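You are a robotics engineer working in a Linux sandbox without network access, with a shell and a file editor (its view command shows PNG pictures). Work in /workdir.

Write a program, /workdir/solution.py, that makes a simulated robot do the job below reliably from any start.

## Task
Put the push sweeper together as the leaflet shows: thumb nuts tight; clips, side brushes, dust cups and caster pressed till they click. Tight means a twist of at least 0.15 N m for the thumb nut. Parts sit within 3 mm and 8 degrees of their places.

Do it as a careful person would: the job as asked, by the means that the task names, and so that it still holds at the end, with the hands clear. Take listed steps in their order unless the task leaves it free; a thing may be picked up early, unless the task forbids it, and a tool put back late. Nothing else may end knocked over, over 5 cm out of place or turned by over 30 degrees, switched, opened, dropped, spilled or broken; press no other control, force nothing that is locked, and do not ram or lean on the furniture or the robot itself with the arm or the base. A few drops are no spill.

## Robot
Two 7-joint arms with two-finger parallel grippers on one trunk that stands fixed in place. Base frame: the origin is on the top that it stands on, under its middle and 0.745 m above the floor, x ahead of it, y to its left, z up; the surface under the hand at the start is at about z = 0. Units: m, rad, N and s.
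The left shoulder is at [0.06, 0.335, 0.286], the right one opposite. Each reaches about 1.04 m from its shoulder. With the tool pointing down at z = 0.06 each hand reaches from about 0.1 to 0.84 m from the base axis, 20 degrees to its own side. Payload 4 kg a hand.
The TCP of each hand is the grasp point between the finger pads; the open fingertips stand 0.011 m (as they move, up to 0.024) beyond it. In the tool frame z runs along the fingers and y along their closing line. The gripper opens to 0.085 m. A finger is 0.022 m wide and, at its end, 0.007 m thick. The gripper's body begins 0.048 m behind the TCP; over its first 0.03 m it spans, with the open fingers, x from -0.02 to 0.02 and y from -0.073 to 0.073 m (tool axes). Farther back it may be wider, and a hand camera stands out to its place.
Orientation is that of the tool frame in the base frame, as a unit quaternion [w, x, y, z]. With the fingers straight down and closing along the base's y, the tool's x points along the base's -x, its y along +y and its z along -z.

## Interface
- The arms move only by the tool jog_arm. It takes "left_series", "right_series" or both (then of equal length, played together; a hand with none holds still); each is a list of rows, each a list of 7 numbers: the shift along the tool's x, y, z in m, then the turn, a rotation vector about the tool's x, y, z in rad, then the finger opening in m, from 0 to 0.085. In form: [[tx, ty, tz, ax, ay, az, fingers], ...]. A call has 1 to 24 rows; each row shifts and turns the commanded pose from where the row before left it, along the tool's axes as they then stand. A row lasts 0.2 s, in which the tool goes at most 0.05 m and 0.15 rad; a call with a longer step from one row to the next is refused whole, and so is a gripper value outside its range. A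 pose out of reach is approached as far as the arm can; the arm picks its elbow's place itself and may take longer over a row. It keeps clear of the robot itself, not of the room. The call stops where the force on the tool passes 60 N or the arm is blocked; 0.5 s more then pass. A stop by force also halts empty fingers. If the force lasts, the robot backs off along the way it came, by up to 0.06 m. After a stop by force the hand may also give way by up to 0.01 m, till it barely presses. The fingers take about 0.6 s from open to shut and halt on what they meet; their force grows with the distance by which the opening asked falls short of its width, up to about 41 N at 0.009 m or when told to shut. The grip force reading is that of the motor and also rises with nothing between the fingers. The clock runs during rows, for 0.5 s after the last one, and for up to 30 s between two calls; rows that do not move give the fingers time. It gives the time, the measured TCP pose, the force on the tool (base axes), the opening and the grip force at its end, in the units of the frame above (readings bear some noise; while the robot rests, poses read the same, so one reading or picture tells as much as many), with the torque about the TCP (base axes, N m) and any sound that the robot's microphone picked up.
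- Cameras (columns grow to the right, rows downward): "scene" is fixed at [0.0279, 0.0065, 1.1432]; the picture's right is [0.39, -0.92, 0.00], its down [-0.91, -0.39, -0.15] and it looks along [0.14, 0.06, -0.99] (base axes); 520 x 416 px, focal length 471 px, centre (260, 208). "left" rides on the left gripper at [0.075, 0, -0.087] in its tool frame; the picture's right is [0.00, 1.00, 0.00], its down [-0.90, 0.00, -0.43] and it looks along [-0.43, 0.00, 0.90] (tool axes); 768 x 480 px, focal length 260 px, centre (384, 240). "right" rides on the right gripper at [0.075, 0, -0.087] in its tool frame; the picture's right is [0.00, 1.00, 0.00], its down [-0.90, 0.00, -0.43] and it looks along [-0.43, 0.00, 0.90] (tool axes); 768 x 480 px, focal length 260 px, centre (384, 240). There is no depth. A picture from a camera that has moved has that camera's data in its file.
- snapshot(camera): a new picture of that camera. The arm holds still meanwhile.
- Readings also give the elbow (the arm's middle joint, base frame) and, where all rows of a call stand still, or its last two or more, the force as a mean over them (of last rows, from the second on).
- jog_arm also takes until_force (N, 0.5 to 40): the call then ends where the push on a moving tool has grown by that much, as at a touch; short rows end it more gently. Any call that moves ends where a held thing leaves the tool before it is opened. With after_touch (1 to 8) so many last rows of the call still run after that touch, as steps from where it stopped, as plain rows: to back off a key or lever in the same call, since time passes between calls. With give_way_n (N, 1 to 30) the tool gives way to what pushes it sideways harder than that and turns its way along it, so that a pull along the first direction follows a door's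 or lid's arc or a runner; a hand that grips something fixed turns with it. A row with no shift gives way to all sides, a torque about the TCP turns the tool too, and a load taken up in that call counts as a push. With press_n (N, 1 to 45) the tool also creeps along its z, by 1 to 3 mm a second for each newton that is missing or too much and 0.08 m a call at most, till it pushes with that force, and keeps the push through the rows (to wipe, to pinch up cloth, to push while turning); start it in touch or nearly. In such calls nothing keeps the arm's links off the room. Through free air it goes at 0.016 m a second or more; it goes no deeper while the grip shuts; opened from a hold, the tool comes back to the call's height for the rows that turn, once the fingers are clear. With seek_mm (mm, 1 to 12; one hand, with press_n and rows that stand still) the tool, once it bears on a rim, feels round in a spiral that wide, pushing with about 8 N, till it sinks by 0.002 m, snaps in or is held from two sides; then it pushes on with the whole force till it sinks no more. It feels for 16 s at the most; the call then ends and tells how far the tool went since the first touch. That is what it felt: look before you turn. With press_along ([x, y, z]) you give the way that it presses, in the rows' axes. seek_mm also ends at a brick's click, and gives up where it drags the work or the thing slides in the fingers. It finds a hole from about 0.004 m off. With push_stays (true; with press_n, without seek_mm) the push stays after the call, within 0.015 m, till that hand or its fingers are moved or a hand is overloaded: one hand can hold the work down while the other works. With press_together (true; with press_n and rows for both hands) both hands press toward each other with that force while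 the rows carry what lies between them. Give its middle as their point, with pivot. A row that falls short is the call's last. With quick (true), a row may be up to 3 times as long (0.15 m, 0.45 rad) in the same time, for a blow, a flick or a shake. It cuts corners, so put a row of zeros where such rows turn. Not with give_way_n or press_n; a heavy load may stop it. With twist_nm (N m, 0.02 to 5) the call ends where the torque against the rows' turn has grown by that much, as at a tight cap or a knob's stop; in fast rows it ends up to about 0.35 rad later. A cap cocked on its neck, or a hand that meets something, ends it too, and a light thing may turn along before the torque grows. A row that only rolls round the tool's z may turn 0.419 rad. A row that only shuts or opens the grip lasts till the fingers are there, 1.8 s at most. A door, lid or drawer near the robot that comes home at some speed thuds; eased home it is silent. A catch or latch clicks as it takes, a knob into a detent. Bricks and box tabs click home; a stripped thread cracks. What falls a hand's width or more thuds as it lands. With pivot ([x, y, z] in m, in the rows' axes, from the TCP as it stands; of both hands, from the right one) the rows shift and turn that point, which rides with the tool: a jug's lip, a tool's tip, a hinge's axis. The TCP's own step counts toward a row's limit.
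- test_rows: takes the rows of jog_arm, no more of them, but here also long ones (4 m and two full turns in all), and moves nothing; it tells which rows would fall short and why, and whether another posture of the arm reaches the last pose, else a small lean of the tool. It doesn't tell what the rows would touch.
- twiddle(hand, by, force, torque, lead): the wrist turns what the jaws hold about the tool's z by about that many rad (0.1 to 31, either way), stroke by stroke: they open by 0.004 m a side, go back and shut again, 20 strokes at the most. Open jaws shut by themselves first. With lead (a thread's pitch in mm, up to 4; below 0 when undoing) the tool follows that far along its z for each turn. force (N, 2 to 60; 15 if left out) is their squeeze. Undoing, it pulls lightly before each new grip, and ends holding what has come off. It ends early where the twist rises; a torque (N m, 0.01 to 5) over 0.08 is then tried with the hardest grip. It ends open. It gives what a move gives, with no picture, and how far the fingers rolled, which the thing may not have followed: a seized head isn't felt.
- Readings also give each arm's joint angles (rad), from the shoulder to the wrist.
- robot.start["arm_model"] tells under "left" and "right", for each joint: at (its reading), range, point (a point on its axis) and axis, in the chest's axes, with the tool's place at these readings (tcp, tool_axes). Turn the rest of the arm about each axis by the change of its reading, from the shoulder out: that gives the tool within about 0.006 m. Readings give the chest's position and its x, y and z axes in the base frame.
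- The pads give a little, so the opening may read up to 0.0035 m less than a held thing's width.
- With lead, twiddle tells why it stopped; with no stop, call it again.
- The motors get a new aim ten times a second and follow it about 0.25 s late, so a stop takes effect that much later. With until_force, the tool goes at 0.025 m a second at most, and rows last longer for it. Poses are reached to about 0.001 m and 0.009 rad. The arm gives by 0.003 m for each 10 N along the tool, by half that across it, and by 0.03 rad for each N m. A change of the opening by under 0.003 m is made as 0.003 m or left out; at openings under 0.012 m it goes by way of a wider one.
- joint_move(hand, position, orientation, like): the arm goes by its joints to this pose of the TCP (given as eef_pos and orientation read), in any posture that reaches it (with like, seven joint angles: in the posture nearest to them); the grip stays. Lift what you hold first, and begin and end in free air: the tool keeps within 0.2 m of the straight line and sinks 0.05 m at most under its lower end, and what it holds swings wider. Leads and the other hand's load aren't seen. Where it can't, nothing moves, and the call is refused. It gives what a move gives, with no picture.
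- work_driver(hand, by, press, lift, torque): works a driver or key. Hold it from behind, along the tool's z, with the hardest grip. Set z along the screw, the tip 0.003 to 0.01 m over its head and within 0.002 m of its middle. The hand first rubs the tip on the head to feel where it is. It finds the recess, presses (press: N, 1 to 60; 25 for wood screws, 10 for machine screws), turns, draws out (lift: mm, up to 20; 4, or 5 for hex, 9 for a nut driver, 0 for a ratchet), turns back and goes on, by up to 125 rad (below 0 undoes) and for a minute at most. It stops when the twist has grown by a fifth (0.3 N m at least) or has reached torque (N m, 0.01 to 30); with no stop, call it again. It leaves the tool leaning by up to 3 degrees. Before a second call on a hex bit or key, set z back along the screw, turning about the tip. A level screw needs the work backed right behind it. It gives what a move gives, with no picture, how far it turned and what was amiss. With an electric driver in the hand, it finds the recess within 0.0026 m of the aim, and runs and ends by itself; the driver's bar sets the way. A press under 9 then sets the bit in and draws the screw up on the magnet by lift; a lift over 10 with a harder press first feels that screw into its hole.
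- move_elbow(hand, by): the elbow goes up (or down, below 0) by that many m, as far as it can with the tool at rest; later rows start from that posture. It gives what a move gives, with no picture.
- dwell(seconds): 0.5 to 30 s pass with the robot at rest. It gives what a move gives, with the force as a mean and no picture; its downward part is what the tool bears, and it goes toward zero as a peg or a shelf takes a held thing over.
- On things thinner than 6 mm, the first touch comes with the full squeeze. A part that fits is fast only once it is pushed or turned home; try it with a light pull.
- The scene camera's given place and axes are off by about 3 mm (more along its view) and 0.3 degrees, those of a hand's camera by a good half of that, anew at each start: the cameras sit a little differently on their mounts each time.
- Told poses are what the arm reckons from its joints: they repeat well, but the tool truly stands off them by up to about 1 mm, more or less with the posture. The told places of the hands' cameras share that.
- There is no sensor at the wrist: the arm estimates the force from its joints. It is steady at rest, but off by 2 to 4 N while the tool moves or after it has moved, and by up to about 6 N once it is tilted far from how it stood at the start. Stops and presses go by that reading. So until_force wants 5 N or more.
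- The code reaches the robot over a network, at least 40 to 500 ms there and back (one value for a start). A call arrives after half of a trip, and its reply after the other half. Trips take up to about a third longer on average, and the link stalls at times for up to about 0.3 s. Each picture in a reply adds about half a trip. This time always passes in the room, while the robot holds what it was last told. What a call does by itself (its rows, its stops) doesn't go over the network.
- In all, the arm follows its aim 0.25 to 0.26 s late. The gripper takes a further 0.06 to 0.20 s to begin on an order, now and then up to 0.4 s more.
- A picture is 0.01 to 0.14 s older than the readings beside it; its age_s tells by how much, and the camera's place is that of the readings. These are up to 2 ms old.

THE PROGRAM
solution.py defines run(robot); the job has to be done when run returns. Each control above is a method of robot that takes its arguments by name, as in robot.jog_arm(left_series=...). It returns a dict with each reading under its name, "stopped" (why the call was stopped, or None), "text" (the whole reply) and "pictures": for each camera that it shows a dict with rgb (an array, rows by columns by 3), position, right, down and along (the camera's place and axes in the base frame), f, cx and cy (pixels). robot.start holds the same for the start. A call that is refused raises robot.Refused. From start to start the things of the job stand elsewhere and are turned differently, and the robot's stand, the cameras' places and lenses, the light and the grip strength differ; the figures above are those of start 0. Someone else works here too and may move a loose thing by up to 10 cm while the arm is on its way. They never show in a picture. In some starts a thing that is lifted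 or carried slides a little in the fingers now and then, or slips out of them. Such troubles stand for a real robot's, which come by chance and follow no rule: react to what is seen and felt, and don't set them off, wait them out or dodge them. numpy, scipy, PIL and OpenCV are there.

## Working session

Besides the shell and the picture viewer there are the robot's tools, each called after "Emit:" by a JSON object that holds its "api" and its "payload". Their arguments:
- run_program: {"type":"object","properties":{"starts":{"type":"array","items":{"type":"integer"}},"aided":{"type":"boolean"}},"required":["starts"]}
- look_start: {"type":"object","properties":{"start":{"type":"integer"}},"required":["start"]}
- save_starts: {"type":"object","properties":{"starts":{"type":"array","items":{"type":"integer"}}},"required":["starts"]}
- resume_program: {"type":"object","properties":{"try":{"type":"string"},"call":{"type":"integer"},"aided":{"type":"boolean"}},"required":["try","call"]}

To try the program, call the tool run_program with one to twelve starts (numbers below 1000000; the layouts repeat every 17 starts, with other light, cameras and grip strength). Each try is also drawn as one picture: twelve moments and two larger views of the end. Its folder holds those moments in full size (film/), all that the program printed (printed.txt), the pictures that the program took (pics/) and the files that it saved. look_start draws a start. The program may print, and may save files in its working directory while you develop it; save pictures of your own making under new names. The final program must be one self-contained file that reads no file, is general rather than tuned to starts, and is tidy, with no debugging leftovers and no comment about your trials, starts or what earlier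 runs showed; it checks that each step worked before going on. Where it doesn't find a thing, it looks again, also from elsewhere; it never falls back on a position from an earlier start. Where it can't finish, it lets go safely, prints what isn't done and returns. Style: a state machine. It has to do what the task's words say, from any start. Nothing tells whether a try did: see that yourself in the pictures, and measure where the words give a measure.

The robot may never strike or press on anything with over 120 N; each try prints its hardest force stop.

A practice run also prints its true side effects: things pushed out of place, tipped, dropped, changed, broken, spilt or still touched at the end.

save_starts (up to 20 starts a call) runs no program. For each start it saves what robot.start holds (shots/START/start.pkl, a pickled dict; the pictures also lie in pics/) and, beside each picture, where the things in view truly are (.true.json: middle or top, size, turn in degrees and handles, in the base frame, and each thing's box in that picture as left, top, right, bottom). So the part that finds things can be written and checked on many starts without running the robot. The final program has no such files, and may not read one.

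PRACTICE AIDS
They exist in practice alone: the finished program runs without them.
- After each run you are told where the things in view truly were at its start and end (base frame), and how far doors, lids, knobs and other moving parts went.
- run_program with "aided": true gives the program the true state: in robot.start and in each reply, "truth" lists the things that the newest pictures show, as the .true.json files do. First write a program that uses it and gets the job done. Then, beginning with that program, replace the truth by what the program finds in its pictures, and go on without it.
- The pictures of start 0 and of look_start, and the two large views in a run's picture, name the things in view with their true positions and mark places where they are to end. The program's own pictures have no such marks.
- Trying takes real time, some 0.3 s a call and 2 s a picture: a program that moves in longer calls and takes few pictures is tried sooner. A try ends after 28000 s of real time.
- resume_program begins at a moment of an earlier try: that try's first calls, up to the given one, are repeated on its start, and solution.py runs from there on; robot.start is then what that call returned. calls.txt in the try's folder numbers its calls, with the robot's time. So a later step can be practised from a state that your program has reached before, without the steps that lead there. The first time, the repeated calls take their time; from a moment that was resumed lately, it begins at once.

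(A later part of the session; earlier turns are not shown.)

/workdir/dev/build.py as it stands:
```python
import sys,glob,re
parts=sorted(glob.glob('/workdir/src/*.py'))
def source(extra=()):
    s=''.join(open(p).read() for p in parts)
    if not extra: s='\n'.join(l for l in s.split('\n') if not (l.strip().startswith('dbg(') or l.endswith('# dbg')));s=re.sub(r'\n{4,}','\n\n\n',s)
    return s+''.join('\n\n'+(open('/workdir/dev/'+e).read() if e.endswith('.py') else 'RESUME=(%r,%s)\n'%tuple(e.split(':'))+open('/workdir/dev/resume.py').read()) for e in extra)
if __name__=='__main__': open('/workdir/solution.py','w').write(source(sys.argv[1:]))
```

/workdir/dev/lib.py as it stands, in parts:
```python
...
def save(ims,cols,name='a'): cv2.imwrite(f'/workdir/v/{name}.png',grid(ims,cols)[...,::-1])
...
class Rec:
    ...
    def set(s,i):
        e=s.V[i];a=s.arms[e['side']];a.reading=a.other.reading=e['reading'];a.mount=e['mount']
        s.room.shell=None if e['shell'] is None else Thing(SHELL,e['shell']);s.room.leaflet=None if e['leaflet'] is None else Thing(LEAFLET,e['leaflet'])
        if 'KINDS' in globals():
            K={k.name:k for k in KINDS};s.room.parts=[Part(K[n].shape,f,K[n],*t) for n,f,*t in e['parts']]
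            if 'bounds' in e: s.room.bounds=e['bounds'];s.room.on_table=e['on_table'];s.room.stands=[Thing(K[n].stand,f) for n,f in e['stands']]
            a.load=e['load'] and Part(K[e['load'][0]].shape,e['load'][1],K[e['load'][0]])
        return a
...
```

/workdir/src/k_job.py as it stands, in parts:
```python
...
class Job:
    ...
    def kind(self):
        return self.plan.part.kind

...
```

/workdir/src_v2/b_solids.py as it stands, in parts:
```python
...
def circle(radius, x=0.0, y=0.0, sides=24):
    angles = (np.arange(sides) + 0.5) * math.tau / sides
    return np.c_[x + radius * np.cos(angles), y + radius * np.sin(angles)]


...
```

```bash
cd /workdir; cat dev/log.py; cat dev/lib.py; cat dev/t53.py | head -50; sed -n 1,125p src/h_motion.py
```

```text
import pickle, time as _time, traceback
LOG={'views':[],'calls':[]}
np.set_printoptions(suppress=True,linewidth=200,precision=3)
import builtins
_F=open('log.txt','w');_SHOWN=[]
def dbg(*a): builtins.print(f'[{len(LOG["calls"])}]',*a,file=_F,flush=True)
def print(*a): dbg('!!',*a);_SHOWN.append(' '.join(map(str,a))[:70])
_call=Arm.call
def _logged_call(self,control,aim=None,**a):
    try: r=_call(self,control,aim,**a)
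    except Slip: LOG['calls'].append((control,a,{k:v for k,v in self.reading.items() if k not in('pictures','arm_model')}));raise
    LOG['calls'].append((control,a,{k:v for k,v in r.items() if k not in('pictures',)}))
    for l in r['text'].split('\n'):
        if l.startswith('heard'): dbg('   ',l)
    return r
Arm.call=_logged_call
_view_of=Arm.view_of
def _logged_view(self,picture):
    room=self.room
    LOG['views'].append(dict(n=len(LOG['calls']),side=self.side,mount=self.mount,reading={k:v for k,v in self.reading.items() if k not in('pictures','arm_model','text')},
        shell=room.shell and room.shell.frame,leaflet=room.leaflet and room.leaflet.frame,pos=picture['position'],open={k.name:len(v) for k,v in room.open_places.items()},bounds=room.bounds.copy(),on_table=room.on_table,stands=[(next(k.name for k in KINDS if k.stand is t.shape),t.frame) for t in room.stands],
        parts=[(p.kind.name,p.frame,p.fitted,p.score,p.seen_from,p.evidence,p.eyes,p.studied,p.askew) for p in room.parts],load=self.load and (self.load.kind.name,self.load.frame)))
    v=_view_of(self,picture); v.n=len(LOG['calls']); return v
Arm.view_of=_logged_view
_run=run
def run(robot):
    LOG['start']={k:v for k,v in robot.start.items() if k!='pictures'}
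    try: _run(robot)
    except Exception: dbg(traceback.format_exc());builtins.print(traceback.format_exc()[-500:])
    pickle.dump(LOG,open('log.pkl','wb')); builtins.print(len(_SHOWN),'msgs:',' | '.join(list(dict.fromkeys(_SHOWN))[-4:]),'cpu',round(_time.process_time()))
import sys,json,glob,pickle,time
sys.path.insert(0,'/workdir/dev')
import build as _b
for _p in _b.parts: exec(compile(open(_p).read(),_p,'exec'))
def dbg(*a): print(*a)
np.set_printoptions(precision=3,suppress=True,linewidth=200)
def start_of(s): return pickle.load(open(f'/workdir/shots/{s}/start.pkl','rb'))
def grid(ims,cols):
    h=max(i.shape[0] for i in ims);w=max(i.shape[1] for i in ims);W=np.zeros((h*((len(ims)+cols-1)//cols),w*cols,3),np.uint8)
    for k,i in enumerate(ims): W[k//cols*h:k//cols*h+i.shape[0],k%cols*w:k%cols*w+i.shape[1]]=i
    return W
def save(ims,cols,name='a'): cv2.imwrite(f'/workdir/v/{name}.png',grid(ims,cols)[...,::-1])
def load_pic(f):
    c=json.load(open(f.replace('.png','.json')));c={k:np.array(v) if isinstance(v,list) else v for k,v in c.items()};c['rgb']=cv2.imread(f)[...,::-1];return c
def tool_of(st,side):
    w,x,y,z=st[side+'_orientation'];return pose(st[side+'_eef_pos'],Rotation.from_quat([x,y,z,w]).as_matrix())
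def start_views(st):
    ch={s:Chain(st,s) for s in('left','right')};B=[POLE]
    for s,c in ch.items(): B+=[c.column(),Thing(hand_shape(85),tool_of(st,s))]
    out=[]
    for s,o in (('left','right'),('right','left')):
        v=View(st['pictures'][s],np.eye(4),B+ch[s].limbs(np.array(st[s+'_joint angles']))[:2]+ch[o].limbs(np.array(st[o+'_joint angles'])));out.append(v)
    return out
def canvas(v,scale=1): return cv2.resize(np.clip(v.image*130,0,255).astype(np.uint8),None,fx=scale,fy=scale,interpolation=cv2.INTER_CUBIC)
def dots(im,v,thing,scale=1,col=(255,0,0),others=(),r=8,off=(0,0)):
    o=Outline(v,thing,others)
    if len(o):
        for q in (o.drawn(thing.frame)[0]-off+0.5)*scale-0.5: cv2.circle(im,tuple((q*16).astype(int).tolist()),r,col,-1,cv2.LINE_AA,4)
def truth(s,name):
    th={}
    for f in glob.glob(f'/workdir/shots/{s}/pics/*.true.json'):
        for t in json.load(open(f))['things']:
            if t['name']==name: th[tuple(t['centre'])]=t
    return list(th.values())
class FakeRobot:
    Refused=RuntimeError
    def __init__(s,start): s.start=start
class Rec:
    def __init__(s,d):
        s.d=glob.glob(f'/workdir/runs/{d}')[0];s.log=pickle.load(open(s.d+'/log.pkl','rb'));s.room=Room();rb=FakeRobot(s.log['start'])
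        s.arms={k:Arm(rb,k,s.room) for k in('left','right')};s.arms['left'].other,s.arms['right'].other=s.arms['right'],s.arms['left']
        s.V=s.log['views'];s.files=sorted(glob.glob(s.d+'/pics/*t.png'))
    def set(s,i):
        e=s.V[i];a=s.arms[e['side']];a.reading=a.other.reading=e['reading'];a.mount=e['mount']
        s.room.shell=None if e['shell'] is None else Thing(SHELL,e['shell']);s.room.leaflet=None if e['leaflet'] is None else Thing(LEAFLET,e['leaflet'])
        if 'KINDS' in globals():
            K={k.name:k for k in KINDS};s.room.parts=[Part(K[n].shape,f,K[n],*t) for n,f,*t in e['parts']]
            if 'bounds' in e: s.room.bounds=e['bounds'];s.room.on_table=e['on_table'];s.room.stands=[Thing(K[n].stand,f) for n,f in e['stands']]
            a.load=e['load'] and Part(K[e['load'][0]].shape,e['load'][1],K[e['load'][0]])
        return a
    def file(s,i):
        e=s.V[i];fs=[f for f in s.files if f.endswith(e['side']+'.png') and np.allclose(json.load(open(f[:-3]+'json'))['position'],e['pos'],atol=1e-5)]
        return min(fs,key=lambda f:abs(int(f.split('/')[-1].split('_')[0])-e['n']))
    def view(s,i,mount=None):
        a=s.set(i)
        if mount is not None: a.mount=mount
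        a.camera_offsets=[np.array(e['pos'])-apply(tool_of(e['reading'],a.side),CAMERA[:3,3]) for e in s.V[:i] if e['side']==a.side]
        v=a.view_of(load_pic(s.file(i)));v.arm=a;v.n=s.V[i]['n'];return v
    def at(s,n): return [i for i,e in enumerate(s.V) if e['n']==n][0]
TN={'comb':'lint comb','roller':'brush roller','wheel':'sweeper wheel','clip':'axle clip','cover':'gear cover','caster':'ball caster'}
def label(im,v,p,scale=1,off=(0,0),col=(255,255,0)):
    q=(v.project(p.centre)-off)*scale;cv2.putText(im,f'{p.kind.name[:7]} {p.score:.2f}',(int(q[0])-25,int(q[1])-14),0,0.38,col,1,cv2.LINE_AA)

class Sim:
    "kinematic stand-in: joint_move and jog only"
    Refused=RuntimeError
    def __init__(s,start): s.start=start;s.ch={k:Chain(start,k) for k in('left','right')};s.st=dict(start);s.n=0
    def put(s,side,q):
        T=s.ch[side].forward(np.array(q)[None])[1][0];x,y,z,w=Rotation.from_matrix(T[:3,:3]).as_quat()
        s.st.update({side+'_joint angles':list(q),side+'_eef_pos':T[:3,3],side+'_orientation':[w,x,y,z],'stopped':None,'text':''});s.n+=1;return dict(s.st)
    def joint_move(s,hand,position,orientation,like): return s.put(hand,like)
    def jog_arm(s,**a):
        side='left' if 'left_series' in a else 'right';T=tool_of(s.st,side);q=np.array(s.st[side+'_joint angles'])
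        for r in a[side+'_series']:
            T=T@pose(r[:3],turn(r[3:6]))
            for _ in range(5):
                F=s.ch[side].forward(np.vstack([q,q+np.eye(7)*1e-4]))[1];e=lambda A:np.r_[A[:3,3]-F[0,:3,3],turn_of(A@inverse(F[0]))]
                q=q+np.linalg.pinv(np.array([e(f) for f in F[1:]]).T/1e-4)@e(T)
        s.st[side+'_width']=r[6];return s.put(side,q)
from lib import *
import lib
exec(open('resume.py').read())
LOG={'calls':[]}
def job_at(run,n):
    global RESUME
    RESUME=(run,n);log=pickle.load(open(f'/workdir/runs/{run}/log.pkl','rb'));reading=dict(log['start'])
    for c,a,r in log['calls'][:n]: reading.update(r)
    return resumed_job(Sim(reading))
if __name__=='__main__':
    job=job_at(sys.argv[1],int(sys.argv[2]));room=job.room
    if len(sys.argv)>3:
        room.parts=[p for p in room.parts if not(p.kind is NUT and p.centre[0]>0)];room.open_places[NUT]=NUT.places[:1]
    for p in room.loose: p.studied=p.is_sure
    s=State.CHOOSE;t=time.time()
    while s is State.CHOOSE:
        print(s,round(time.time()-t));s=getattr(job,s.name.lower())()
    print(s,job.robot.n,round(time.time()-t))
    p=job.plan;hover=backed_off(p.part.frame@p.grasp,rise_of(p.part));job.arm.other.park([hover,job.seat(0.05)]);print(job.arm.can_open_wide(job.arm.chain.solve(hover[None])[0][0]))
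    job.arm.set_grip(p.width+2*p.play);job.arm.travel(hover);print(job.arm.clearance(job.arm.posture[None],job.arm.opening,[]),job.robot.n)


# ---------------------------------------------------------------- moving the arms

TUCKED = (-0.2, 0, 2.3, 0, 1.04)        # the angles of the middle joints with which an arm swings past the pole


class Setback(Exception):
    """A step did not go as planned; the job takes stock and tries again."""


class Slip(Setback):
    """A part has left the fingers."""


class Refusal(Setback):
    """The robot has refused a call."""


class Room:
    """Where it is safe to move. Walls are not seen: they are taken to stand clear of everything that is."""

    WAYS = circle(1, sides=48)
    WALL_GAP = 0.016            # by which the bounds lie inside the walls, at the least

    def __init__(self):
        self.bounds = np.full(len(self.WAYS), -math.inf)
        self.hoped = 0.0                    # the room beyond the bounds on which a trip counts; the arm feels its way there
        self.walled = np.zeros(len(self.WAYS), bool)        # the ways in which a wall has been felt
        self.shell = self.leaflet = None
        self.parts, self.stands = [], []
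        self.open_places = {kind: list(kind.places) for kind in KINDS}
        self.on_table = np.zeros((0, 2))
        self.heard_click = False

    @property
    def wanted(self):
        """The kinds that are still to be fitted, in the leaflet's order."""
        return [kind for kind in KINDS if self.open_places[kind]]

    @property
    def loose(self):
        return [part for part in self.parts if not part.fitted]

    @property
    def contents(self):
        """The parts that have been fitted, in the shell's frame."""
        return [part for part in self.parts if part.fitted]

    @property
    def fitted(self):
        """The same in the room's."""
        return [part.at(self.shell.frame @ part.frame) for part in self.contents]

    def extents(self, centres, radii):
        """How far a set of balls reaches in each of the ways."""
        return (np.atleast_2d(centres)[..., :2] @ self.WAYS.T + np.reshape(radii, (-1, 1))).max(-2)

    def widen(self, centres, radii):
        self.bounds = np.maximum(self.bounds, self.extents(centres, radii))

    def hope_only_for(self, extents):
        self.hoped = np.clip(extents.max(0) + 0.02 - self.bounds, 0, self.hoped)

    def wall_gap(self, points):
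        return (self.bounds + self.hoped - points[..., :2] @ self.WAYS.T).min(-1)

    def is_in_shell(self, point, margin=MM):
        return Thing(SHELL_BULK, self.shell.frame).distance(point[None] * (1, 1, 0))[0] < margin

    def fixtures(self):
        return [POLE] + [self.leaflet] * (self.leaflet is not None)

    def lying_about(self):
        """The loose parts that there is good reason to believe in, and their stands."""
        parts = [part for part in self.loose if part.is_sure or part.evidence > 0.2]
        return parts + [part.stand for part in parts if part.stand and part.is_sure] + self.stands

    def clutter(self):
        """The shell as a block, and the parts that lie about."""
        return self.lying_about() + ([Thing(SHELL_BULK, self.shell.frame)] if self.shell else [])

    def obstacles(self, but=None):
        """All that is on the table, in its true shape."""
        return [thing for thing in self.lying_about() if thing is not but] + [self.shell] + self.fitted


class Arm:
    """One arm with its gripper and camera."""

    def __init__(self, robot, side, room):
        self.robot, self.side, self.room = robot, side, room
        self.chain = Chain(robot.start, side)
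        self.reading, self.other = robot.start, None
        self.mount, self.calibrated = np.eye(4), False
        self.camera_offsets = []                        # of the camera's told place from where the tool's puts it
        self.aim, self.grip = self.tool, FULL_OPEN      # what the arm and the fingers were last told
        self.load = None                                # the part in the fingers, in the tool's frame
        self.parked, self.trail = False, []             # the postures by which it last travelled
        self.chance = np.random.default_rng(0)

    # ---- readings

    @property
    def tool(self):
        w, x, y, z = self.reading[self.side + "_orientation"]
        return pose(self.reading[self.side + "_eef_pos"], Rotation.from_quat([x, y, z, w]).as_matrix())

    @property
    def posture(self):
        return np.array(self.reading[self.side + "_joint angles"], float)

    @property
    def opening(self):
        return float(np.clip(self.reading[self.side + "_width"], 0, FULL_OPEN))

    @property
    def force(self):
        return np.array(self.reading[self.side + "_wrist_force"], float)

    @property
    def twist(self):
        """The torque that holds the tool back from rolling forward."""
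        return -float(self.tool[:3, 2] @ self.reading[self.side + "_moment"])
```

```bash
cd /workdir; sed -n 1,140p runs/026_start90/log.txt | cut -c1-220 | grep -n -E "PLAN|located|\[\(|bearings|SET_ASIDE|thud" | head -30
```

```text
2:[2]   bearings 0.88 0.69
33:[51] [('small gear', 1), ('small gear', np.float64(0.45)), ('middle gear', 1), ('middle gear', 1), ('large gear', 1), ('large gear', 1), ('comb', np.float64(0.22)), ('roller', np.float64(0.83)), ('wheel', np.float64(0.14
35:[51] PLAN small gear right 0.38 [ 0.006 -0.09   0.011] [ 0.36 -0.2   0.01] w 14.0 lean 0 0
54:[80] PLAN small gear left 6.13 staged [0.072 0.445 0.01 ] w 14.0 lean 45 35
65:[101] SET_ASIDE 279.4
69:[113]     heard: thud
80:[133]   located small gear 0.09 [-0.289  0.035  0.06 ] up [0.361 0.555 0.749] askew
109:[155]   located small gear 0.26 [0.326 0.038 0.013] up [ 0.215 -0.221  0.951] askew
```

```bash
cd /workdir; sed -n 1,75p runs/026_start90/log.txt | cut -c1-260; cat > dev/t67.py <<'E'
from lib import *
r=Rec(sys.argv[1]); n=int(sys.argv[2])
i=max(k for k,e in enumerate(r.V) if e['n']<=n); r.set(i); room=r.room
im=np.full((900,900,3),255,np.uint8)
P=lambda p:(int(450-p[1]*450),int(560-p[0]*450))
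h=room.on_table[ConvexHull(room.on_table).vertices]
cv2.polylines(im,[np.int32([P(p) for p in h])],True,(0,150,0),1)
for t,c in [(room.shell,(0,0,255)),(room.leaflet,(150,150,0))]+[(p,(255,0,0) if p.is_sure else (200,200,200)) for p in room.loose]:
    cv2.polylines(im,[cv2.convexHull(np.int32([P(p) for p in t.corners]))],True,c,1)
    if isinstance(t,Part): cv2.putText(im,f'{t.kind.name[:6]}{t.evidence:.2f}',P(t.centre),0,0.35,(0,0,0) if t.is_sure else (170,170,170))
for a in r.arms.values(): cv2.circle(im,P(a.chain.shoulder),22,(0,0,0))
cv2.circle(im,P((0,0)),22,(0,0,0))
save([im],1)
E
cd dev; python t67.py 026_start90 80
```

```text
[0] GET_BEARINGS 0.0
[2]   bearings 0.88 0.69
[4] SURVEY 4.7
[5]   felt 293 0.5 0.9 0.0025
[6]   felt 309 0.3 0.6 0.0025
[7]   felt 320 0.8 0.8 0.0026
[8]   felt 336 0.8 1.6 0.0026
[9]   felt 351 0.6 1.2 0.0027
[10]   felt 357 0.4 1.4 0.0027
[19] calibrated left 4 [-0.11 -0.15 -1.16] [2.5 1.6 1.7] 0.88
[19]   notice ['large g0.85', 'middle 0.84', 'side br0.83', 'cover0.88', 'thumb n0.96', 'small g0.84', 'wheel0.42']
[19]   notice ['cover0.85']
[19]   notice ['clip0.94', 'clip0.90', 'middle 0.87', 'side br0.82', 'thumb n0.88', 'small g0.82', 'caster0.71^']
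[19]   notice ['cover0.82']
[21]   notice ['side br0.96', 'clip0.91', 'large g0.85', 'middle 0.83', 'comb0.52^', 'dust cu0.88', 'caster0.74^', 'thumb n0.42^', 'caster0.41^']
[23]   notice ['side br0.89', 'clip0.88', 'middle 0.86', 'large g0.81', 'roller0.65', 'dust cu0.92', 'wheel0.69', 'wheel0.68', 'thumb n0.95', 'small g0.82', 'thumb n0.42^']
[27]   missed caster [-0.172  0.194  0.011] 0.01
[27]   missed thumb nut [-0.132 -0.244  0.012] 0.02
[27]   notice ['dust cu0.58', 'thumb n0.47^']
[37] calibrated right 4 [-0.66  0.32  2.19] [ 0.2 -0.3 -0.7] 0.87
[37]   notice ['middle 0.83', 'large g0.82', 'side br0.80', 'cover0.86', 'thumb n0.95', 'small g0.80']
[37]   notice ['side br0.76', 'cover0.86', 'small g0.40^']
[37]   missed small gear [0.232 0.266 0.011] 0.0
[37]   notice ['clip0.93', 'clip0.90', 'middle 0.85', 'side br0.81', 'thumb n0.95', 'small g0.77']
[37]   notice ['cover0.84']
[39]   notice ['side br0.91', 'large g0.76', 'wheel0.70']
[43]   notice ['clip0.92', 'middle 0.84', 'clip0.56^', 'dust cu0.90', 'dust cu0.78^', 'wheel0.67', 'wheel0.54', 'thumb n0.51^', 'dust cu0.49^', 'dust cu0.48^', 'small g0.44', 'dust cu0.42']
[48]   missed clip [ 0.434 -0.323  0.017] 0.0
[48]   missed small gear [ 0.476 -0.313  0.01 ] 0.04
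[48]   notice ['middle 0.85', 'large g0.80', 'roller0.78', 'side br0.75', 'wheel0.76', 'wheel0.75', 'small g0.85']
[51]   missed caster [0.082 0.434 0.011] 0.31
[51]   notice ['clip0.88', 'clip0.68', 'small g0.85', 'thumb n0.78', 'wheel0.60', 'dust cu0.49^', 'thumb n0.46^']
[51] [('small gear', 1), ('small gear', np.float64(0.45)), ('middle gear', 1), ('middle gear', 1), ('large gear', 1), ('large gear', 1), ('comb', np.float64(0.22)), ('roller', np.float64(0.83)), ('wheel', np.float64(0.14)), ('wheel', np.float64(0.68)), ('wheel
[51] CHOOSE 197.6
[51] PLAN small gear right 0.38 [ 0.006 -0.09   0.011] [ 0.36 -0.2   0.01] w 14.0 lean 0 0
[51] APPROACH 197.6
[54]   notice ['clip0.89', 'roller0.74', 'thumb n0.84', 'small g0.79']
[54]   seen 0.79 True [ 0.79 -0.35 -0.  ] [0.  0.  0.5]
[54] GRASP 211.3
[56]   close 0.79 [-0.03  0.    0.04] [-0. -0. -1.]
[65]   width 13.6 missed [-0.16 -0.1  -0.73] [ 0.1  0.  -0.3] [ 0.3  0.7 -0.3]
[66] ALIGN 230.2
[68]   load 0.83 0.83 [-0.   0.1  0.9] 0.5 13.6 
[68]   seat [ 0.5  -0.17 -0.27] [0.  0.1 0.1]
[70]   load 0.82 0.83 [-0.   0.1  1. ] 0.5 13.6 
[70]   seat [-0.16  0.19 -0.18] [-0.  -0.1 -0. ]
[70] INSERT 235.1
[76]   insert 0 gap 0.1 [-0.6 -0.1] [0.4 2.  0.1]
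[76] RELEASE 241.6
[79] CHECK 246.6
[80]   placed small gear 1 [0.81 0.81] [0.12 0.05 0.14] [ 0.1  0.3 -0.5]
[80] RECORD 246.6
[80] CHOOSE 246.6
[80] PLAN small gear left 6.13 staged [0.072 0.445 0.01 ] w 14.0 lean 45 35
[80] APPROACH 246.6
[83]   felt 139 0.3 1.8 0.0027
[84]   felt 153 0.5 4.1 0.0026
[85]   felt 171 0.4 2.5 0.0026
[86]   felt 193 0.6 1.7 0.0026
[89]   notice ['small g0.74']
[89]   seen 0.74 True [-0.13 -0.17  0.  ] [-0.   0.  -1.1]
[89] GRASP 263.9
[91]   close 0.79 [-0.2   0.01  0.07] [-0.   0.  -0.2]
[100]   width 13.6 missed [-0.2   0.06  0.25] [-0.1  0.2 -0. ] [-1.3  2.  -0.6]
[101] SET_ASIDE 279.4
[107]   load 0.75 0.76 [0.  0.3 0.3] 0.2 13.2 
[107]   missed thumb nut [-0.103  0.     0.012] 0.02
[107]   notice ['dust cu0.61^', 'wheel0.43^', 'caster0.40^']
[113]     heard: thud
[116]   missed small gear [-0.218  0.111  0.012] 0.25
[116]   notice ['wheel0.43^']
[116] CHOOSE 315.5
[116] SEARCH 315.5
[119]   notice ['dust cu0.88^', 'dust cu0.65^', 'dust cu0.65^', 'wheel0.49', 'wheel0.43']
[119] CHOOSE 333.5
```

View /workdir/v/a.png

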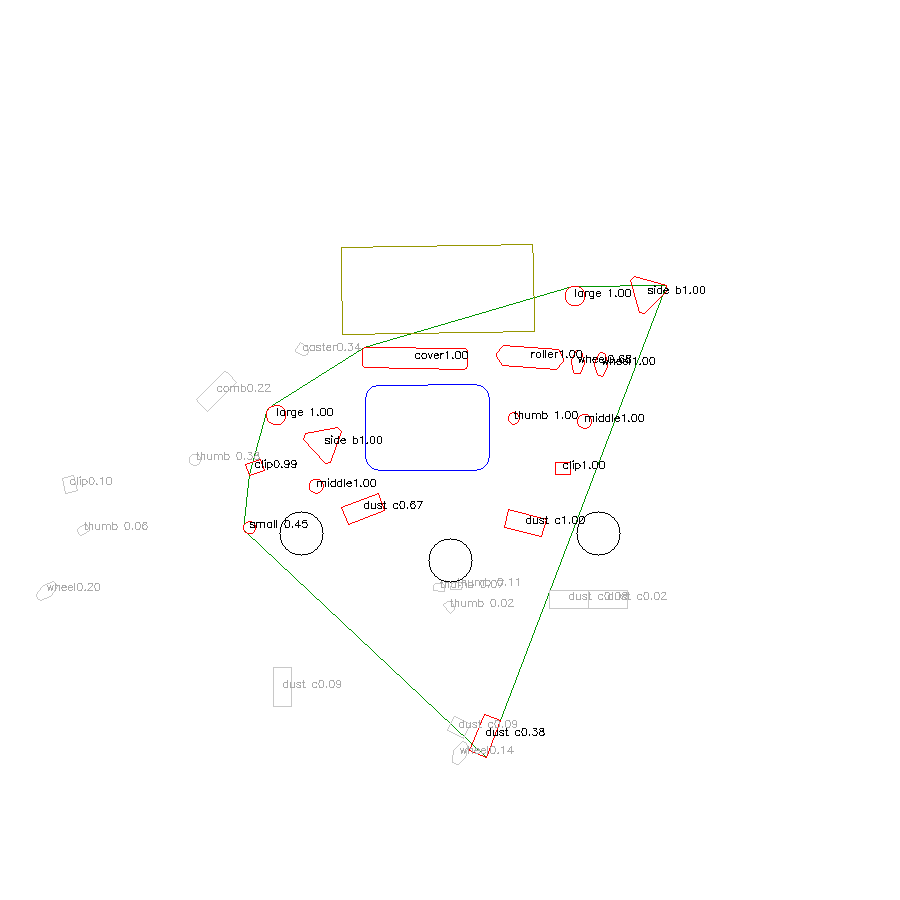

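```bash
cd /workdir; cat src/c_shapes.py; grep -n -B3 -A22 "PLAN cover" runs/026_start87/log.txt | cut -c1-200 | head -60; cat dev/t66.py; cat dev/resume.py
```

```text
# ---------------------------------------------------------------- the sweeper's parts
# The shell's frame lies on the table under its middle, with x toward the gears.

def shell_shape():
    outer, inner = rounded(95, 137, 30, 3), rounded(92.3, 134.3, 27.3, 3)
    solids = [prism(inner, 0, 4.2), rod(8, 4.2, 30, -69), rod(4, 30, 39, -69)]
    solids += [prism([outer[i - 1], outer[i], inner[i], inner[i - 1]], 0, 20) for i in range(len(outer))]
    for s in (1, -1):
        for x, y in ((6, 90), (28.4, 76), (61.1, 86.5)):
            solids += [rod(6.2, 4.2, 11, x, s * y), rod(3, 11, 27, x, s * y)]
        solids += [rod(7, 4.2, 31.5, 61.1, s * 27), rod(3, 31.5, 45.7, 61.1, s * 27),
                   box(49.1, 73.1, s * 110.5, s * 115.5, 4.2, 31.5)]
        for y0, y1 in ((65, 104), (120.5, 128)):
            solids.append(box(-22.45, -15.55, s * y0, s * y1, 4.2, 28.1))
            for k in (1, -1):
                cheek = [(9, 4.2), (9, 37.2), (5.75, 37.2), (3.45, 34.1), (3.45, 4.2)]
                solids.append(prism([(k * x - 19, z) for x, z in cheek], s * y0, s * y1, 1))
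        solids += [box(-22.45, -15.55, s * y, s * (y + 2), 28.1, 34.2) for y in (75, 94)]
        solids += [box(7.1, 24.4, s * 46.55, s * 50.35, 4.2, 20)]
        solids += [box(x, x + 2.8, s * 39.1, s * 46.55, 4.2, 20) for x in (7.1, 21.6)]
        solids += [box(-84.8, -51.1, s * y, s * (y + 2.8), 4.2, 14) for y in (17.5, 108.6)]
        solids += [box(x, x + 2.15, s * 20, s * 100, 4.2, top) for x, top in ((-48.15, 9), (-91.8, 12))]
    return Shape(solids, [mark(rectangle(29, 45, -30, 30), 4.4)], 2.5)


def gear_shape(teeth, radius, shaft=None):
    tooth = prism([(radius - 0.5, -1), (radius + 3.8, -0.4), (radius + 3.8, 0.4), (radius - 0.5, 1)], 0, 8)
    solids = [rod(radius, 0, 8), rod(7, 8, 20)] + [tooth.turned(EZ * k * math.tau / teeth) for k in range(teeth)]
    if shaft:
        return Shape(solids + [rod(5, 20, shaft)], [], 1.5)
    return Shape(solids, [mark(circle(3.35), 20), mark(circle(3.35), 0, facing=-1)], 1.5)


def comb_shape():
    teeth = [box(-2, 2, y - 1.4, y + 1.4, 28, 37) for y in range(-42, 43, 6)]
    return Shape([box(-5, 5, -46, 46, 0, 28)] + teeth, [], 2)


def roller_shape():
    return Shape([rod(22.1, -60.6, 60.6, axis=1)] + [rod(2.9, 60.6 * s, 74.5 * s, axis=1) for s in (1, -1)], [], 2)


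def wheel_shape():
    solids = [rod(26, -4.8, 4.8, axis=1, sides=32)]
    for s in (1, -1):
        solids += [rod(26, 4.8 * s, 7.05 * s, axis=1, top=24, sides=32), rod(2.7, 7.05 * s, 14.2 * s, axis=1)]
    return Shape(solids, [], 1.5)


def clip_shape():
    legs = [box(x, x + 3.6, -17, 17, 0, 8.4) for x in (-13.3, 9.7)]
    return Shape([box(-13.3, 13.3, -17, 17, 8.4, 16)] + legs, [], 1.5)


def cover_shape():
    holes = [mark(circle(radius, 0, s * y), level, facing=facing) for s in (1, -1)
             for radius, y in ((3.7, 27), (5.9, 86.5)) for level, facing in ((6, 1), (0, -1))]
    return Shape([prism(rounded(23, 117, 8, 4), 0, 6)], 3 * holes, 2)


def nut_shape():
    return Shape([rod(12.6, 4, 16), rod(8, 0, 4)], [mark(circle(3.4), 16), mark(circle(3.4), 0, facing=-1)], 1.5)


def brush_shape():
    bristles = prism(rectangle(-2.2, 2.2, 5, 7), 12.9, 45.7, 0, rectangle(-6.1, 6.1, 14.4, 16.4))
    return Shape([rod(13.9, 0, 15)] + [bristles.turned(EZ * k * math.tau / 3) for k in range(3)],
                 [mark(circle(5.3), 0, facing=-1)], 1.5, centre=(0, 0, 8))


def caster_shape():
    ball = [(7.3 * math.cos(angle), 18.9 + 7.3 * math.sin(angle)) for angle in (0.207, 0.57, 0.94, 1.3)]
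    solids = [rod(radius, low, high, top=top) for (radius, low), (top, high) in zip(ball, ball[1:])]
    return Shape([rod(11.55, 0, 18.5), rod(11.55, 18.5, 20.4, top=9.5)] + solids, 2 * [mark(circle(4.5), 0, facing=-1)], 1.5)


def cup_shape():
    arrow = [(-10.8, -3.65), (-1.3, -3.65), (-1.3, -10.7), (10.7, 0), (-1.3, 10.7), (-1.3, 3.65), (-10.8, 3.65)]
    mouth = mark(rectangle(-40.8, 40.8, 7.5, 31.5), 20, 0)
    return Shape([box(-20, 20, -43.4, 43.4, 0, 34)], 2 * [mark(arrow, 34)] + [mouth], 2)


def cradle_shape(length, inner, outer):
    return Shape([box(-23, 23, -length, length, 0, 6)] + [box(-11, 11, s * inner, s * outer, 6, 38) for s in (1, -1)])


SHELL = shell_shape()
SHELL_BULK = Shape([prism(rounded(95, 137, 30, 3), 0, 20), box(-90, 85, -128, 128, 20, 58)])

# The leaflet's frame lies on the table under its lower edge, with x pointing away behind it.
LEAFLET_FACE = spun(-60 * DEG * EY)
LEAFLET = Shape([prism([(0, 0), (152, 265), (158, 265), (193, 0)], -213, 213, 1)])
LEAFLET_SHEET = Shape([box(6, 304, -210, 210, -1, 0)], [], 6)
LEAFLET_DRAWINGS = ([(218, y) for y in range(-160, 161, 80)] + [(133, y) for y in (-160, 0, 80, 160)]
                    + [(45, 160), (50, 40), (50, -120)])
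433-[677]   placed clip 1 [0.92 0.93] [ 0.04 -0.16  1.33] [-1.1 -0.4 -0.4]
434-[677] RECORD 1195.2
435-[677] CHOOSE 1195.2
436:[677] PLAN cover left 0.54 [0.061 0.    0.032] [0.449 0.143 0.013] w 46.0 lean 0 0
437-[677] APPROACH 1195.2
438-[681]   notice ['cover0.96']
439-[681]   seen 0.96 True [ 0.65  0.89 -0.  ] [ 0.  0. -0.]
440-[681] GRASP 1206.9
441-[683]   close 0.96 [ 0.07 -0.31 -0.18] [-0.  0. -0.]
442-[692]   width 46.1 missed [0.36 0.35 0.15] [-0.2 -0.2 -0.1] [-0.5  1.   1.2]
443-[693] !! GRASP: the cover has slipped out
444-[693] RECOVER 1220.9
445-[697]   notice ['cover0.96']
446-[697] CHOOSE 1224.5
447:[697] PLAN cover left 0.5 [0.061 0.    0.032] [0.448 0.143 0.013] w 46.0 lean 0 0
448-[697] APPROACH 1224.5
449-[699]   notice ['cover0.96']
450-[699]   seen 0.96 True [ 0.02 -0.34 -0.  ] [ 0.  0. -0.]
451-[699] GRASP 1226.7
452-[701]   close 0.96 [ 0.16 -0.11 -0.11] [-0.  0.  0.]
453-[710]   width 46.1 missed [-0.36 -0.02 -0.53] [-0.2 -0.2  0.2] [ 0.7 -0.2  0.7]
454-[711] ALIGN 1240.7
455-[712] !! ALIGN: the cover has slipped out
456-[712] RECOVER 1242.5
457-[715] CHECK 1246.3
458-[716]   placed cover 1 [0.56 0.56] [ 0.37  0.38 -0.51] [-0.6 -0.5 -0.1]
459-[716] RECORD 1246.3
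460-[716] CHOOSE 1246.3
461-[716] PLAN thumb nut left 0.3 [0.061 0.027 0.037] [0.513 0.413 0.008] w 25.2 lean 0 0
462-[716] APPROACH 1246.3
463-[719]   notice ['thumb n0.94']
464-[719]   seen 0.94 True [-0.18 -0.1   0.  ] [-0.  -0.  -0.1]
465-[719] GRASP 1251.1
466-[721]   close 0.9 [-0.02 -0.01 -0.06] [0.  0.  2.4]
467-[730]   width 24.8 missed [-0.14 -0.51 -0.22] [-0.   0.2  0. ] [-0.5  0.1  0.9]
468-[731] ALIGN 1264.5
469-[733]   load 0.81 0.81 [ 0.1 -0.1  0.6] 0.3 24.8 
from lib import *
import re,collections
K={k.name:k for k in KINDS};P=collections.defaultdict(list);N=collections.defaultdict(list)
def share(v,part,others):
    L=Locator(part.kind,[v],[]);fl=apply(part.frame,L.flesh);fl=fl[v.shows(fl,others)]
    return np.mean(v.sample(L.paints[0],v.project(fl))>0) if len(fl)>15 else np.nan
for d in sorted(sum((glob.glob('/workdir/runs/'+g) for g in sys.argv[1:]),[])):
    r=Rec(d.split('/')[-1]);last=None
    for i,e in enumerate(r.V[:-1]):
        a=[p for p in e['parts'] if p[2]];b=[p for p in r.V[i+1]['parts'] if p[2]]
        if len(b)==len(a)+1:
            k=K[b[-1][0]];v=r.view(i);room=r.room;room.shell=Thing(SHELL,r.V[i+1]['shell'])
            part=Part(k.shape,room.shell.frame@b[-1][1],k);others=[room.shell]+room.fitted
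            P[k.name].append((round(share(v,part,others),2),d[-7:]+':'+str(e['n'])))
            if last is not None:
                v0,sh=last;part=part.at(sh@b[-1][1]);room.shell=Thing(SHELL,sh);others=[room.shell]+room.fitted
                s=share(v0,part,others)
                if s==s:
                    sc=Scout(room,[]);import lib;lib.dbg=lambda*a:0;f=sc.at_place(part,[v0])
                    N[k.name].append((round(s,2),f and round(f.score,2)))
            last=v,r.V[i+1]['shell']
for k in K:
    p=sorted(x for x in P[k] if x[0]==x[0]);print(k,len(p),'present',[(float(a),b) for a,b in p[:3]],np.median([a for a,_ in p]),'\n    absent',len(N[k]),[(float(a),b and float(b)) for a,b in sorted(N[k],key=lambda x:-x[0])[:4]],'edge-passing',[(float(a),float(b)) for a,b in N[k] if b][:8],sum(1 for a,b in N[k] if b))
import json as _json
class _Rb:
    def __init__(s,robot,start): s.r=robot;s.start=start
    def __getattr__(s,k): return getattr(s.r,k)
def resumed_job(robot):
    run_,n=RESUME;log=pickle.load(open(f'/workdir/runs/{run_}/log.pkl','rb'))
    reading=dict(log['start'])
    for c,a,r in log['calls'][:n]: reading.update(r)
    LOG['start']=log['start'];LOG['calls']+=log['calls'][:n]
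    job=Job(_Rb(robot,reading));room=job.room;K={k.name:k for k in KINDS}
    e=next(e for e in log['views'] if e['n']>n)
    room.shell,room.leaflet=Thing(SHELL,e['shell']),Thing(LEAFLET,e['leaflet'])
    room.parts=[Part(K[k].shape,f,K[k],*t) for k,f,*t in e['parts']]
    room.bounds,room.on_table=e['bounds'],e['on_table'];room.stands=[Thing(K[k].stand,f) for k,f in e['stands']]
    for k in KINDS: room.open_places[k]=[p for p in k.places if not any(q.fitted and q.kind is k and norm(q.frame[:3,3]-p[:3,3])<0.005 for q in room.parts)]
    for a in job.arms:
        vs=[v for v in log['views'] if v['side']==a.side and v['n']<=e['n']]
        a.mount,a.calibrated=[v for v in log['views'] if v['side']==a.side][-1]['mount'],True
        def T(r,s=a.side): w,x,y,z=r[s+'_orientation'];return pose(r[s+'_eef_pos'],Rotation.from_quat([x,y,z,w]).as_matrix())
        a.camera_offsets=[np.array(v['pos'])-apply(T(v['reading']),CAMERA[:3,3]) for v in vs]
        a.grip=a.opening
    job.scout.surroundings=LEAST_ROOM
    return job
def _run(robot): resumed_job(robot).run(State.CHOOSE)
```

```bash
cd /workdir; sed -n 125,420p src/h_motion.py
```

```text
    @property
    def level_axes(self):
        """Along the pads, across them and upward."""
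        across = self.tool[:3, 1]
        up = unit(EZ - across * across[2])
        return np.c_[np.cross(across, up), across, up]

    @property
    def carried(self):
        return self.load.at(self.tool @ self.load.frame)

    def call(self, control, aim=None, **arguments):
        """Works a control; aim is the pose that it leaves the arm with, where that is known."""
        try:
            reply = getattr(self.robot, control)(**arguments)
        except self.robot.Refused as refusal:
            raise Refusal(f"{control} was refused: {refusal}") from refusal
        self.reading = self.other.reading = {**self.reading, **reply}
        self.aim = self.tool if aim is None or reply["stopped"] else aim
        self.room.heard_click |= bool(re.search("heard:.*(snap|click)", reply["text"]))
        if self.load and ("left the tool" in str(reply["stopped"]) or self.opening < 2 * MM):
            load, self.load = self.load, None
            raise Slip(f"the {load.kind.name} has slipped out")
        return reply

    # ---- the body as an obstacle

    def body(self):
        return self.chain.limbs(self.posture) + [Thing(hand_shape(round(self.opening / MM)), self.tool)]

    def blockers(self, posture, tool, opening, with_other=True):
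        """What may stand in the way of this hand's camera."""
        own = [Thing(hand_shape(round(opening / MM)), tool), self.chain.limbs(posture)[0], self.chain.column()]
        return own + [self.other.chain.column()] + self.other.body() * with_other + self.room.fixtures()

    def view_of(self, picture):
        """A view whose place is reckoned as the tool's is, so that the two are off in the same way."""
        self.camera_offsets.append(picture["position"] - apply(self.tool, CAMERA[:3, 3]))
        picture = {**picture, "position": picture["position"] - np.mean(self.camera_offsets, 0)}
        return View(picture, self.mount, self.blockers(self.posture, self.tool, self.opening))

    def look(self):
        return self.view_of(self.call("snapshot", self.aim, camera=self.side)["pictures"][self.side])

    def clearance(self, postures, opening, things, load=None, with_other=True):
        """For each posture: the gap to the walls, to the robot and fixtures, and to the table and these things."""
        centres, radii = self.chain.beads(postures, opening)
        if load is not None:
            tools = self.chain.forward(postures)[1]
            points = apply(load.frame, load.shape.points[::1 + len(load.shape.points) // 60])
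            centres = np.concatenate([centres, points @ tools[:, :3, :3].transpose(0, 2, 1) + tools[:, None, :3, 3]], 1)
            radii = np.r_[radii, np.zeros(len(points))]

        def gap(obstacles, first=0):
            points = centres[:, first:].reshape(-1, 3)
            least = np.min([t.distance(points, 0.09) for t in obstacles] or [np.ones(len(points))], 0)
            return (least.reshape(len(postures), -1) - radii[first:]).min(1)

        upper, hand = slice(0, Chain.UPPER_BEADS), slice(Chain.LIMB_BEADS, None)
        folded = norm(centres[:, upper, None] - centres[:, None, hand]) - radii[upper, None] - radii[hand]
        other = [self.other.chain.column()] + (self.other.bulk() if with_other else [self.other.chain.raised_arm()])
        robot = np.min([folded.min((1, 2)), gap([self.chain.column()], Chain.UPPER_BEADS),
                        gap(other + self.room.fixtures())], 0)
        table = np.minimum((centres[..., 2] - radii).min(1), gap(things, Chain.LIMB_BEADS))
        return (self.room.wall_gap(centres) - radii).min(1), robot, table

    def extents(self, postures):
        return self.room.extents(*self.chain.beads(postures, self.opening))

    def bulk(self):
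        return self.chain.limbs(self.posture) + [Thing(HAND_BULK, self.tool)]

    def margin(self, postures, with_other=True, daring=0.0):
        """By how much each posture is clear enough to pass through."""
        opening = self.opening if self.load else max(self.opening, self.grip)
        walls, robot, table = self.clearance(postures, opening, self.room.clutter(), self.load, with_other)
        return np.min([walls + 2 * daring, robot - 0.015 + daring, table - 0.012 + 0.5 * daring], 0)

    def strain(self, tools, opening, things):
        """How near each pose comes to the joints' limits and to obstacles; infinite where it can't be taken."""
        postures, slack = self.chain.solve(tools)
        cost, reached = np.full(len(tools), math.inf), slack > 0.05
        if reached.any():
            walls, robot, table = self.clearance(postures[reached], opening, things, with_other=False)
            gaps = np.array([(slack[reached] - 0.05) / 0.25, (walls + 0.012) / 0.05, (robot - 0.009) / 0.03, table / 0.004])
            nearness = np.maximum(1 - gaps, 0) ** 2
            cost[reached] = np.where(gaps.min(0) > 0, np.array([0.3, 1, 1, 1]) @ nearness, math.inf)
        return cost + 0.4 * norm((tools[:, :3, 3] - self.chain.shoulder)[:, :2]) ** 2

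    # ---- long moves, by the joints

    def postures_about(self, middle, count, radii, heights, tilt):
        """Postures, and their poses, with the tool more or less downward, drawn from all round a point."""
        draw = self.chance.uniform
        heading, yaw, out = draw(-math.pi, math.pi, count), draw(-math.pi, math.pi, count), draw(*radii, count)
        tools = np.tile(np.eye(4), (count, 1, 1))
        tools[:, :3, :3] = Rotation.from_euler("ZY", np.c_[yaw, draw(-tilt, tilt, count)]).as_matrix() @ DOWN
        tools[:, :3, 3] = np.c_[middle[0] + out * np.cos(heading), middle[1] + out * np.sin(heading), draw(*heights, count)]
        postures, slack = self.chain.solve(tools)
        return postures[slack > 0.1], tools[slack > 0.1]

    def route(self, goal, daring, power):
        """Postures that lead to the goal by straight moves of the joints, or None. A higher power tries shorter moves."""
        ends = np.array([self.posture, goal])
        needed = min(0, self.margin(ends, daring=daring).min() - 0.002)

        def span(a, b):
            return norm((b - a) * (0.5, 0.6, 0.4, 0.5, 0.25, 0.25, 0.12))

        def is_free(a, b):
            return all(self.margin(np.linspace(a, b, 3 + int(span(a, b) / step)), daring=daring).min() >= needed
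                       for step in (0.08, 0.012))

        if is_free(*ends):
            return [goal]
        stops = self.stops_near(ends, 40 * power ** 2)
        stops = stops[self.margin(stops, daring=daring) >= needed]
        stops = np.vstack([ends, stops[np.argsort(span(ends[0], stops) + span(stops, goal))[:150 * power]]])
        lengths, known = (span(stops[:, None], stops) + 0.1) ** power, {}
        while len(known) < 250 * power ** 2:
            before, path = dijkstra(lengths, indices=1, return_predecessors=True)[1], [0]
            if before[0] < 0:
                break
            while path[-1] != 1:
                path.append(before[path[-1]])
            for a, b in zip(path, path[1:]):
                if (a, b) not in known:
                    known[a, b] = known[b, a] = is_free(stops[a], stops[b])
                    lengths[a, b] = lengths[b, a] = 0.5 * lengths[a, b] * known[a, b]
                if not known[a, b]:
                    break
            else:
                kept = [0]
                for k in range(1, len(path) - 1):
                    kept += [path[k]] * (not is_free(stops[kept[-1]], stops[path[k + 1]]))
                return [*stops[kept[1:]], goal]
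        return None

    def stops_near(self, ends, count):
        """Postures by way of which the arm may get from one end to the other."""
        tools = self.chain.forward(ends)[1]
        raised, slack = self.chain.solve(np.array([shifted(tool, EZ * up) for tool in tools for up in (0.02, 0.06, 0.15)]))
        upright = ends * (1, 0.15, 1, 1, 1, 1, 1)
        tucked = np.array([(heading, *TUCKED, roll) for heading, roll in np.linspace(*ends[:, [0, 6]], 6)])
        scattered = np.repeat([*ends, *(ends + tucked[[0, -1]]) / 2], [count, count, count // 4, count // 4], 0)
        stops = np.vstack([upright, upright + upright[:, [2]] * (1, 0, -1, 0, 0, 0, 0), raised[slack > 0], tucked, *self.trail,
                           scattered + self.chance.normal(0, 0.25, scattered.shape) * (1, 1, 0, 1, 1, 1, 1),
                           self.postures_about(self.chain.shoulder, 600, (0.15, 0.6), (0.1, 0.5), 0.4)[0]])
        return stops[((stops > self.chain.limits[:, 0] + 0.05) & (stops < self.chain.limits[:, 1] - 0.05)).all(1)]

    def legs(self, start, end):
        """Splits a move of the joints until the tool keeps near the straight line in each leg."""
        path = self.chain.forward(np.linspace(start, end, 9))[1][:, :3, 3]
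        strays = norm(path - np.linspace(path[0], path[-1], 9)).max() > 0.12
        sinks = path[:, 2].min() < min(path[0, 2], path[-1, 2]) - 0.025
        middle = (start + end) / 2
        return self.legs(start, middle) + self.legs(middle, end) if strays or sinks else [end]

    def swing(self, posture, tool):
        """One leg of a long move; where the robot refuses it, rows follow the same path."""
        x, y, z, w = Rotation.from_matrix(tool[:3, :3]).as_quat().tolist()
        try:
            stopped = self.call("joint_move", tool, hand=self.side, position=tool[:3, 3].tolist(),
                                orientation=[w, x, y, z], like=posture.tolist())["stopped"]
        except Refusal:
            dbg('REFUSED', self.side, self.posture, posture, tool[:3, 3], 'other', self.other.posture, self.clearance(np.linspace(self.posture, posture, 9), self.opening, []))
            if np.abs(posture - self.posture).max() < 0.3:
                return self.slide(tool)
            halfway = (self.posture + posture) / 2
            self.swing(halfway, self.chain.forward(halfway[None])[1][0])
            return self.swing(posture, tool)
        if stopped:
            raise Setback(f"the {self.side} arm was {stopped}")

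    def feel_way(self, posture):
        """Where a leg leads into space that may hold a wall, gains that space in steps so short that it is only touched."""
        room, ends = self.room, self.chain.beads(np.array([self.posture, posture]), self.opening)[0]
        path = np.linspace(self.posture, posture, 2 + int(norm(ends[1] - ends[0]).max() / MM))
        tools, bounds = self.chain.forward(path)[1], np.maximum.accumulate(self.extents(path) - room.WALL_GAP)
        for k in range(len(path)):
            gains = bounds[k] - room.bounds
            if gains.max() < 2.5 * MM:
                continue
            before = self.force
            self.swing(path[k], tools[k])
            lag, push = norm(self.tool[:3, 3] - tools[k, :3, 3]), norm(self.force - before)
            dbg('  felt', k, round(lag / MM, 1), round(push, 1), gains.max().round(4))
            if lag > 1.2 * MM and push > 6 or lag > 3 * MM or push > 10:
                room.walled |= gains > MM
                room.hoped = room.hoped * ~room.walled
                self.swing(path[max(k - 20, 0)], tools[max(k - 20, 0)])
                raise Setback(f"the {self.side} arm has touched a wall")
            room.bounds = np.maximum(room.bounds, bounds[k])

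    def travel(self, tool):
        """Goes to a far pose of the tool, round whatever is in the way."""
        goal = self.chain.solve(tool[None])[0][0]
        if np.abs(goal - self.posture).max() < 0.01:
            return
        route = next(filter(None, (self.route(goal, daring, power) for daring in (0, 0.006, 0.012) for power in (1, 2))), None)
        if route is None:
            raise Setback(f"the {self.side} arm finds no free way")
        self.parked, self.trail = False, [self.posture] + route
        legs = [leg for a, b in zip(self.trail, route) for leg in self.legs(a, b)]
        for leg, frame in zip(legs, [*self.chain.forward(np.array(legs))[1][:-1], tool]):
            self.feel_way(leg)
            self.swing(leg, frame)

    def park(self, tools=()):
        """Folds the arm up high, out of the way of the other one and of these poses of its tool."""
        postures = self.other.chain.solve(np.reshape(tools, (-1, 4, 4)))[0] if len(tools) else self.other.posture[None]
        if len(tools) > 1:
            postures = np.linspace(postures[0], postures[-1], 7)
        centres, radii = self.other.chain.beads(postures, FULL_OPEN)

        def room_left(posture, tool):
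            bulk = self.chain.limbs(posture) + [Thing(HAND_BULK, tool)]
            return min((thing.distance(centres.reshape(-1, 3), 0.2).reshape(len(postures), -1) - radii).min()
                       for thing in bulk)

        if self.parked and room_left(self.posture, self.tool) > 0.05:
            return
        headings = np.sign(self.chain.shoulder[1]) * np.arange(-165, 166, 15) * DEG
        spots = np.array([flat_pose(*self.chain.shoulder[:2], heading) @ pose((0.23, 0, 0.5), turn(EZ * math.pi) @ DOWN)
                          for heading in headings])
        stands = self.chain.solve(spots)[0]
        merits = [10 * min(margin, 0) + min(room_left(posture, tool), 0.12) - 0.01 * abs(heading - 0.3 * headings[-1] / 3)
                  for margin, posture, tool, heading in zip(self.margin(stands), stands, spots, headings)]
        self.travel(spots[np.argmax(merits)])
        self.parked = True

    # ---- short moves, along straight lines

    def jog(self, rows, **options):
        aim = self.aim
        for row in rows:
            aim = aim @ pose(row[:3], turn(row[3:]))
        series = {self.side + "_series": [[*map(float, row), self.grip] for row in rows]}
        self.parked = False
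        return self.call("jog_arm", None if "press_n" in options else aim, **series, **options)

    def step(self, target, pace):
        """Tells the tool to go straight to a pose, by so much in each row."""
        shift, spin = apply(inverse(self.aim), target[:3, 3]), turn_of(inverse(self.aim) @ target)
        count = int(np.clip(math.ceil(max(norm(shift) / pace, norm(spin) / 0.14)), 1, 24))
        stopped = self.jog([np.r_[turn(-spin * k / count) @ shift, spin] / count for k in range(count)])["stopped"]
        if stopped:
            raise Setback(f"the {self.side} arm was {stopped}")

    def slide(self, target, pace=0.012):
        """Goes straight to a pose, through free air."""
        self.step(target, pace)
        if norm(self.tool[:3, 3] - target[:3, 3]) > 2 * MM:         # after a push, the arm's own aim lies elsewhere
            self.aim = self.tool
            self.step(target, pace)
        if norm(self.tool[:3, 3] - target[:3, 3]) > 5 * MM:
            self.aim = self.tool
            raise Setback(f"the {self.side} hand falls short of its aim")

    def sink(self, target, up=EZ):
        """Comes down to a pose in short steps, as far as nothing is in the way; tells whether it got there."""
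        unloaded, depth = self.force, (self.aim[:3, 3] - target[:3, 3]) @ up
        for height in np.linspace(depth, 0, max(math.ceil(depth / (3.8 * MM)), 1) + 1)[1:]:
            self.step(shifted(target, up * height), 2 * MM)
            lag = (self.tool[:3, 3] - self.aim[:3, 3]) @ up
            if lag > 1.3 * MM and (self.force - unloaded) @ up > 3.5 or lag > 3.5 * MM:
                dbg('    blocked', round(lag / MM, 1), self.force - unloaded, 'to go', round(norm(target[:3, 3] - self.tool[:3, 3]) / MM, 1))
                self.step(shifted(self.aim, up * lag), 2 * MM)
                return False
        return True

    def push_down(self, force, rows=np.zeros((10, 6)), **options):
        return self.jog(rows, press_n=force, press_along=(-self.aim[2, :3]).tolist(), **options)

    def roll(self, angle, pace, lead=0.0, **options):
        """Turns the tool about its z by so much in each row, following a thread; tells whether it was stopped."""
        count = math.ceil(abs(angle) / pace)
        return bool(self.jog(np.tile(np.r_[EZ * lead / math.tau, EZ] * angle / count, (count, 1)), **options)["stopped"])

        self.grip = float(np.clip(opening, 0, FULL_OPEN))
        if abs(self.opening - self.grip) > 1.5 * MM:
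            self.jog(np.zeros((1, 6)))

    def can_open_wide(self, posture):
        return self.clearance(posture[None], FULL_OPEN, [], with_other=False)[1][0] > 0.014

    def open_wide(self):
        """Opens an empty hand fully, unless the robot's own body is in the way."""
        if not self.load and self.can_open_wide(self.posture):
            self.set_grip(FULL_OPEN)
```

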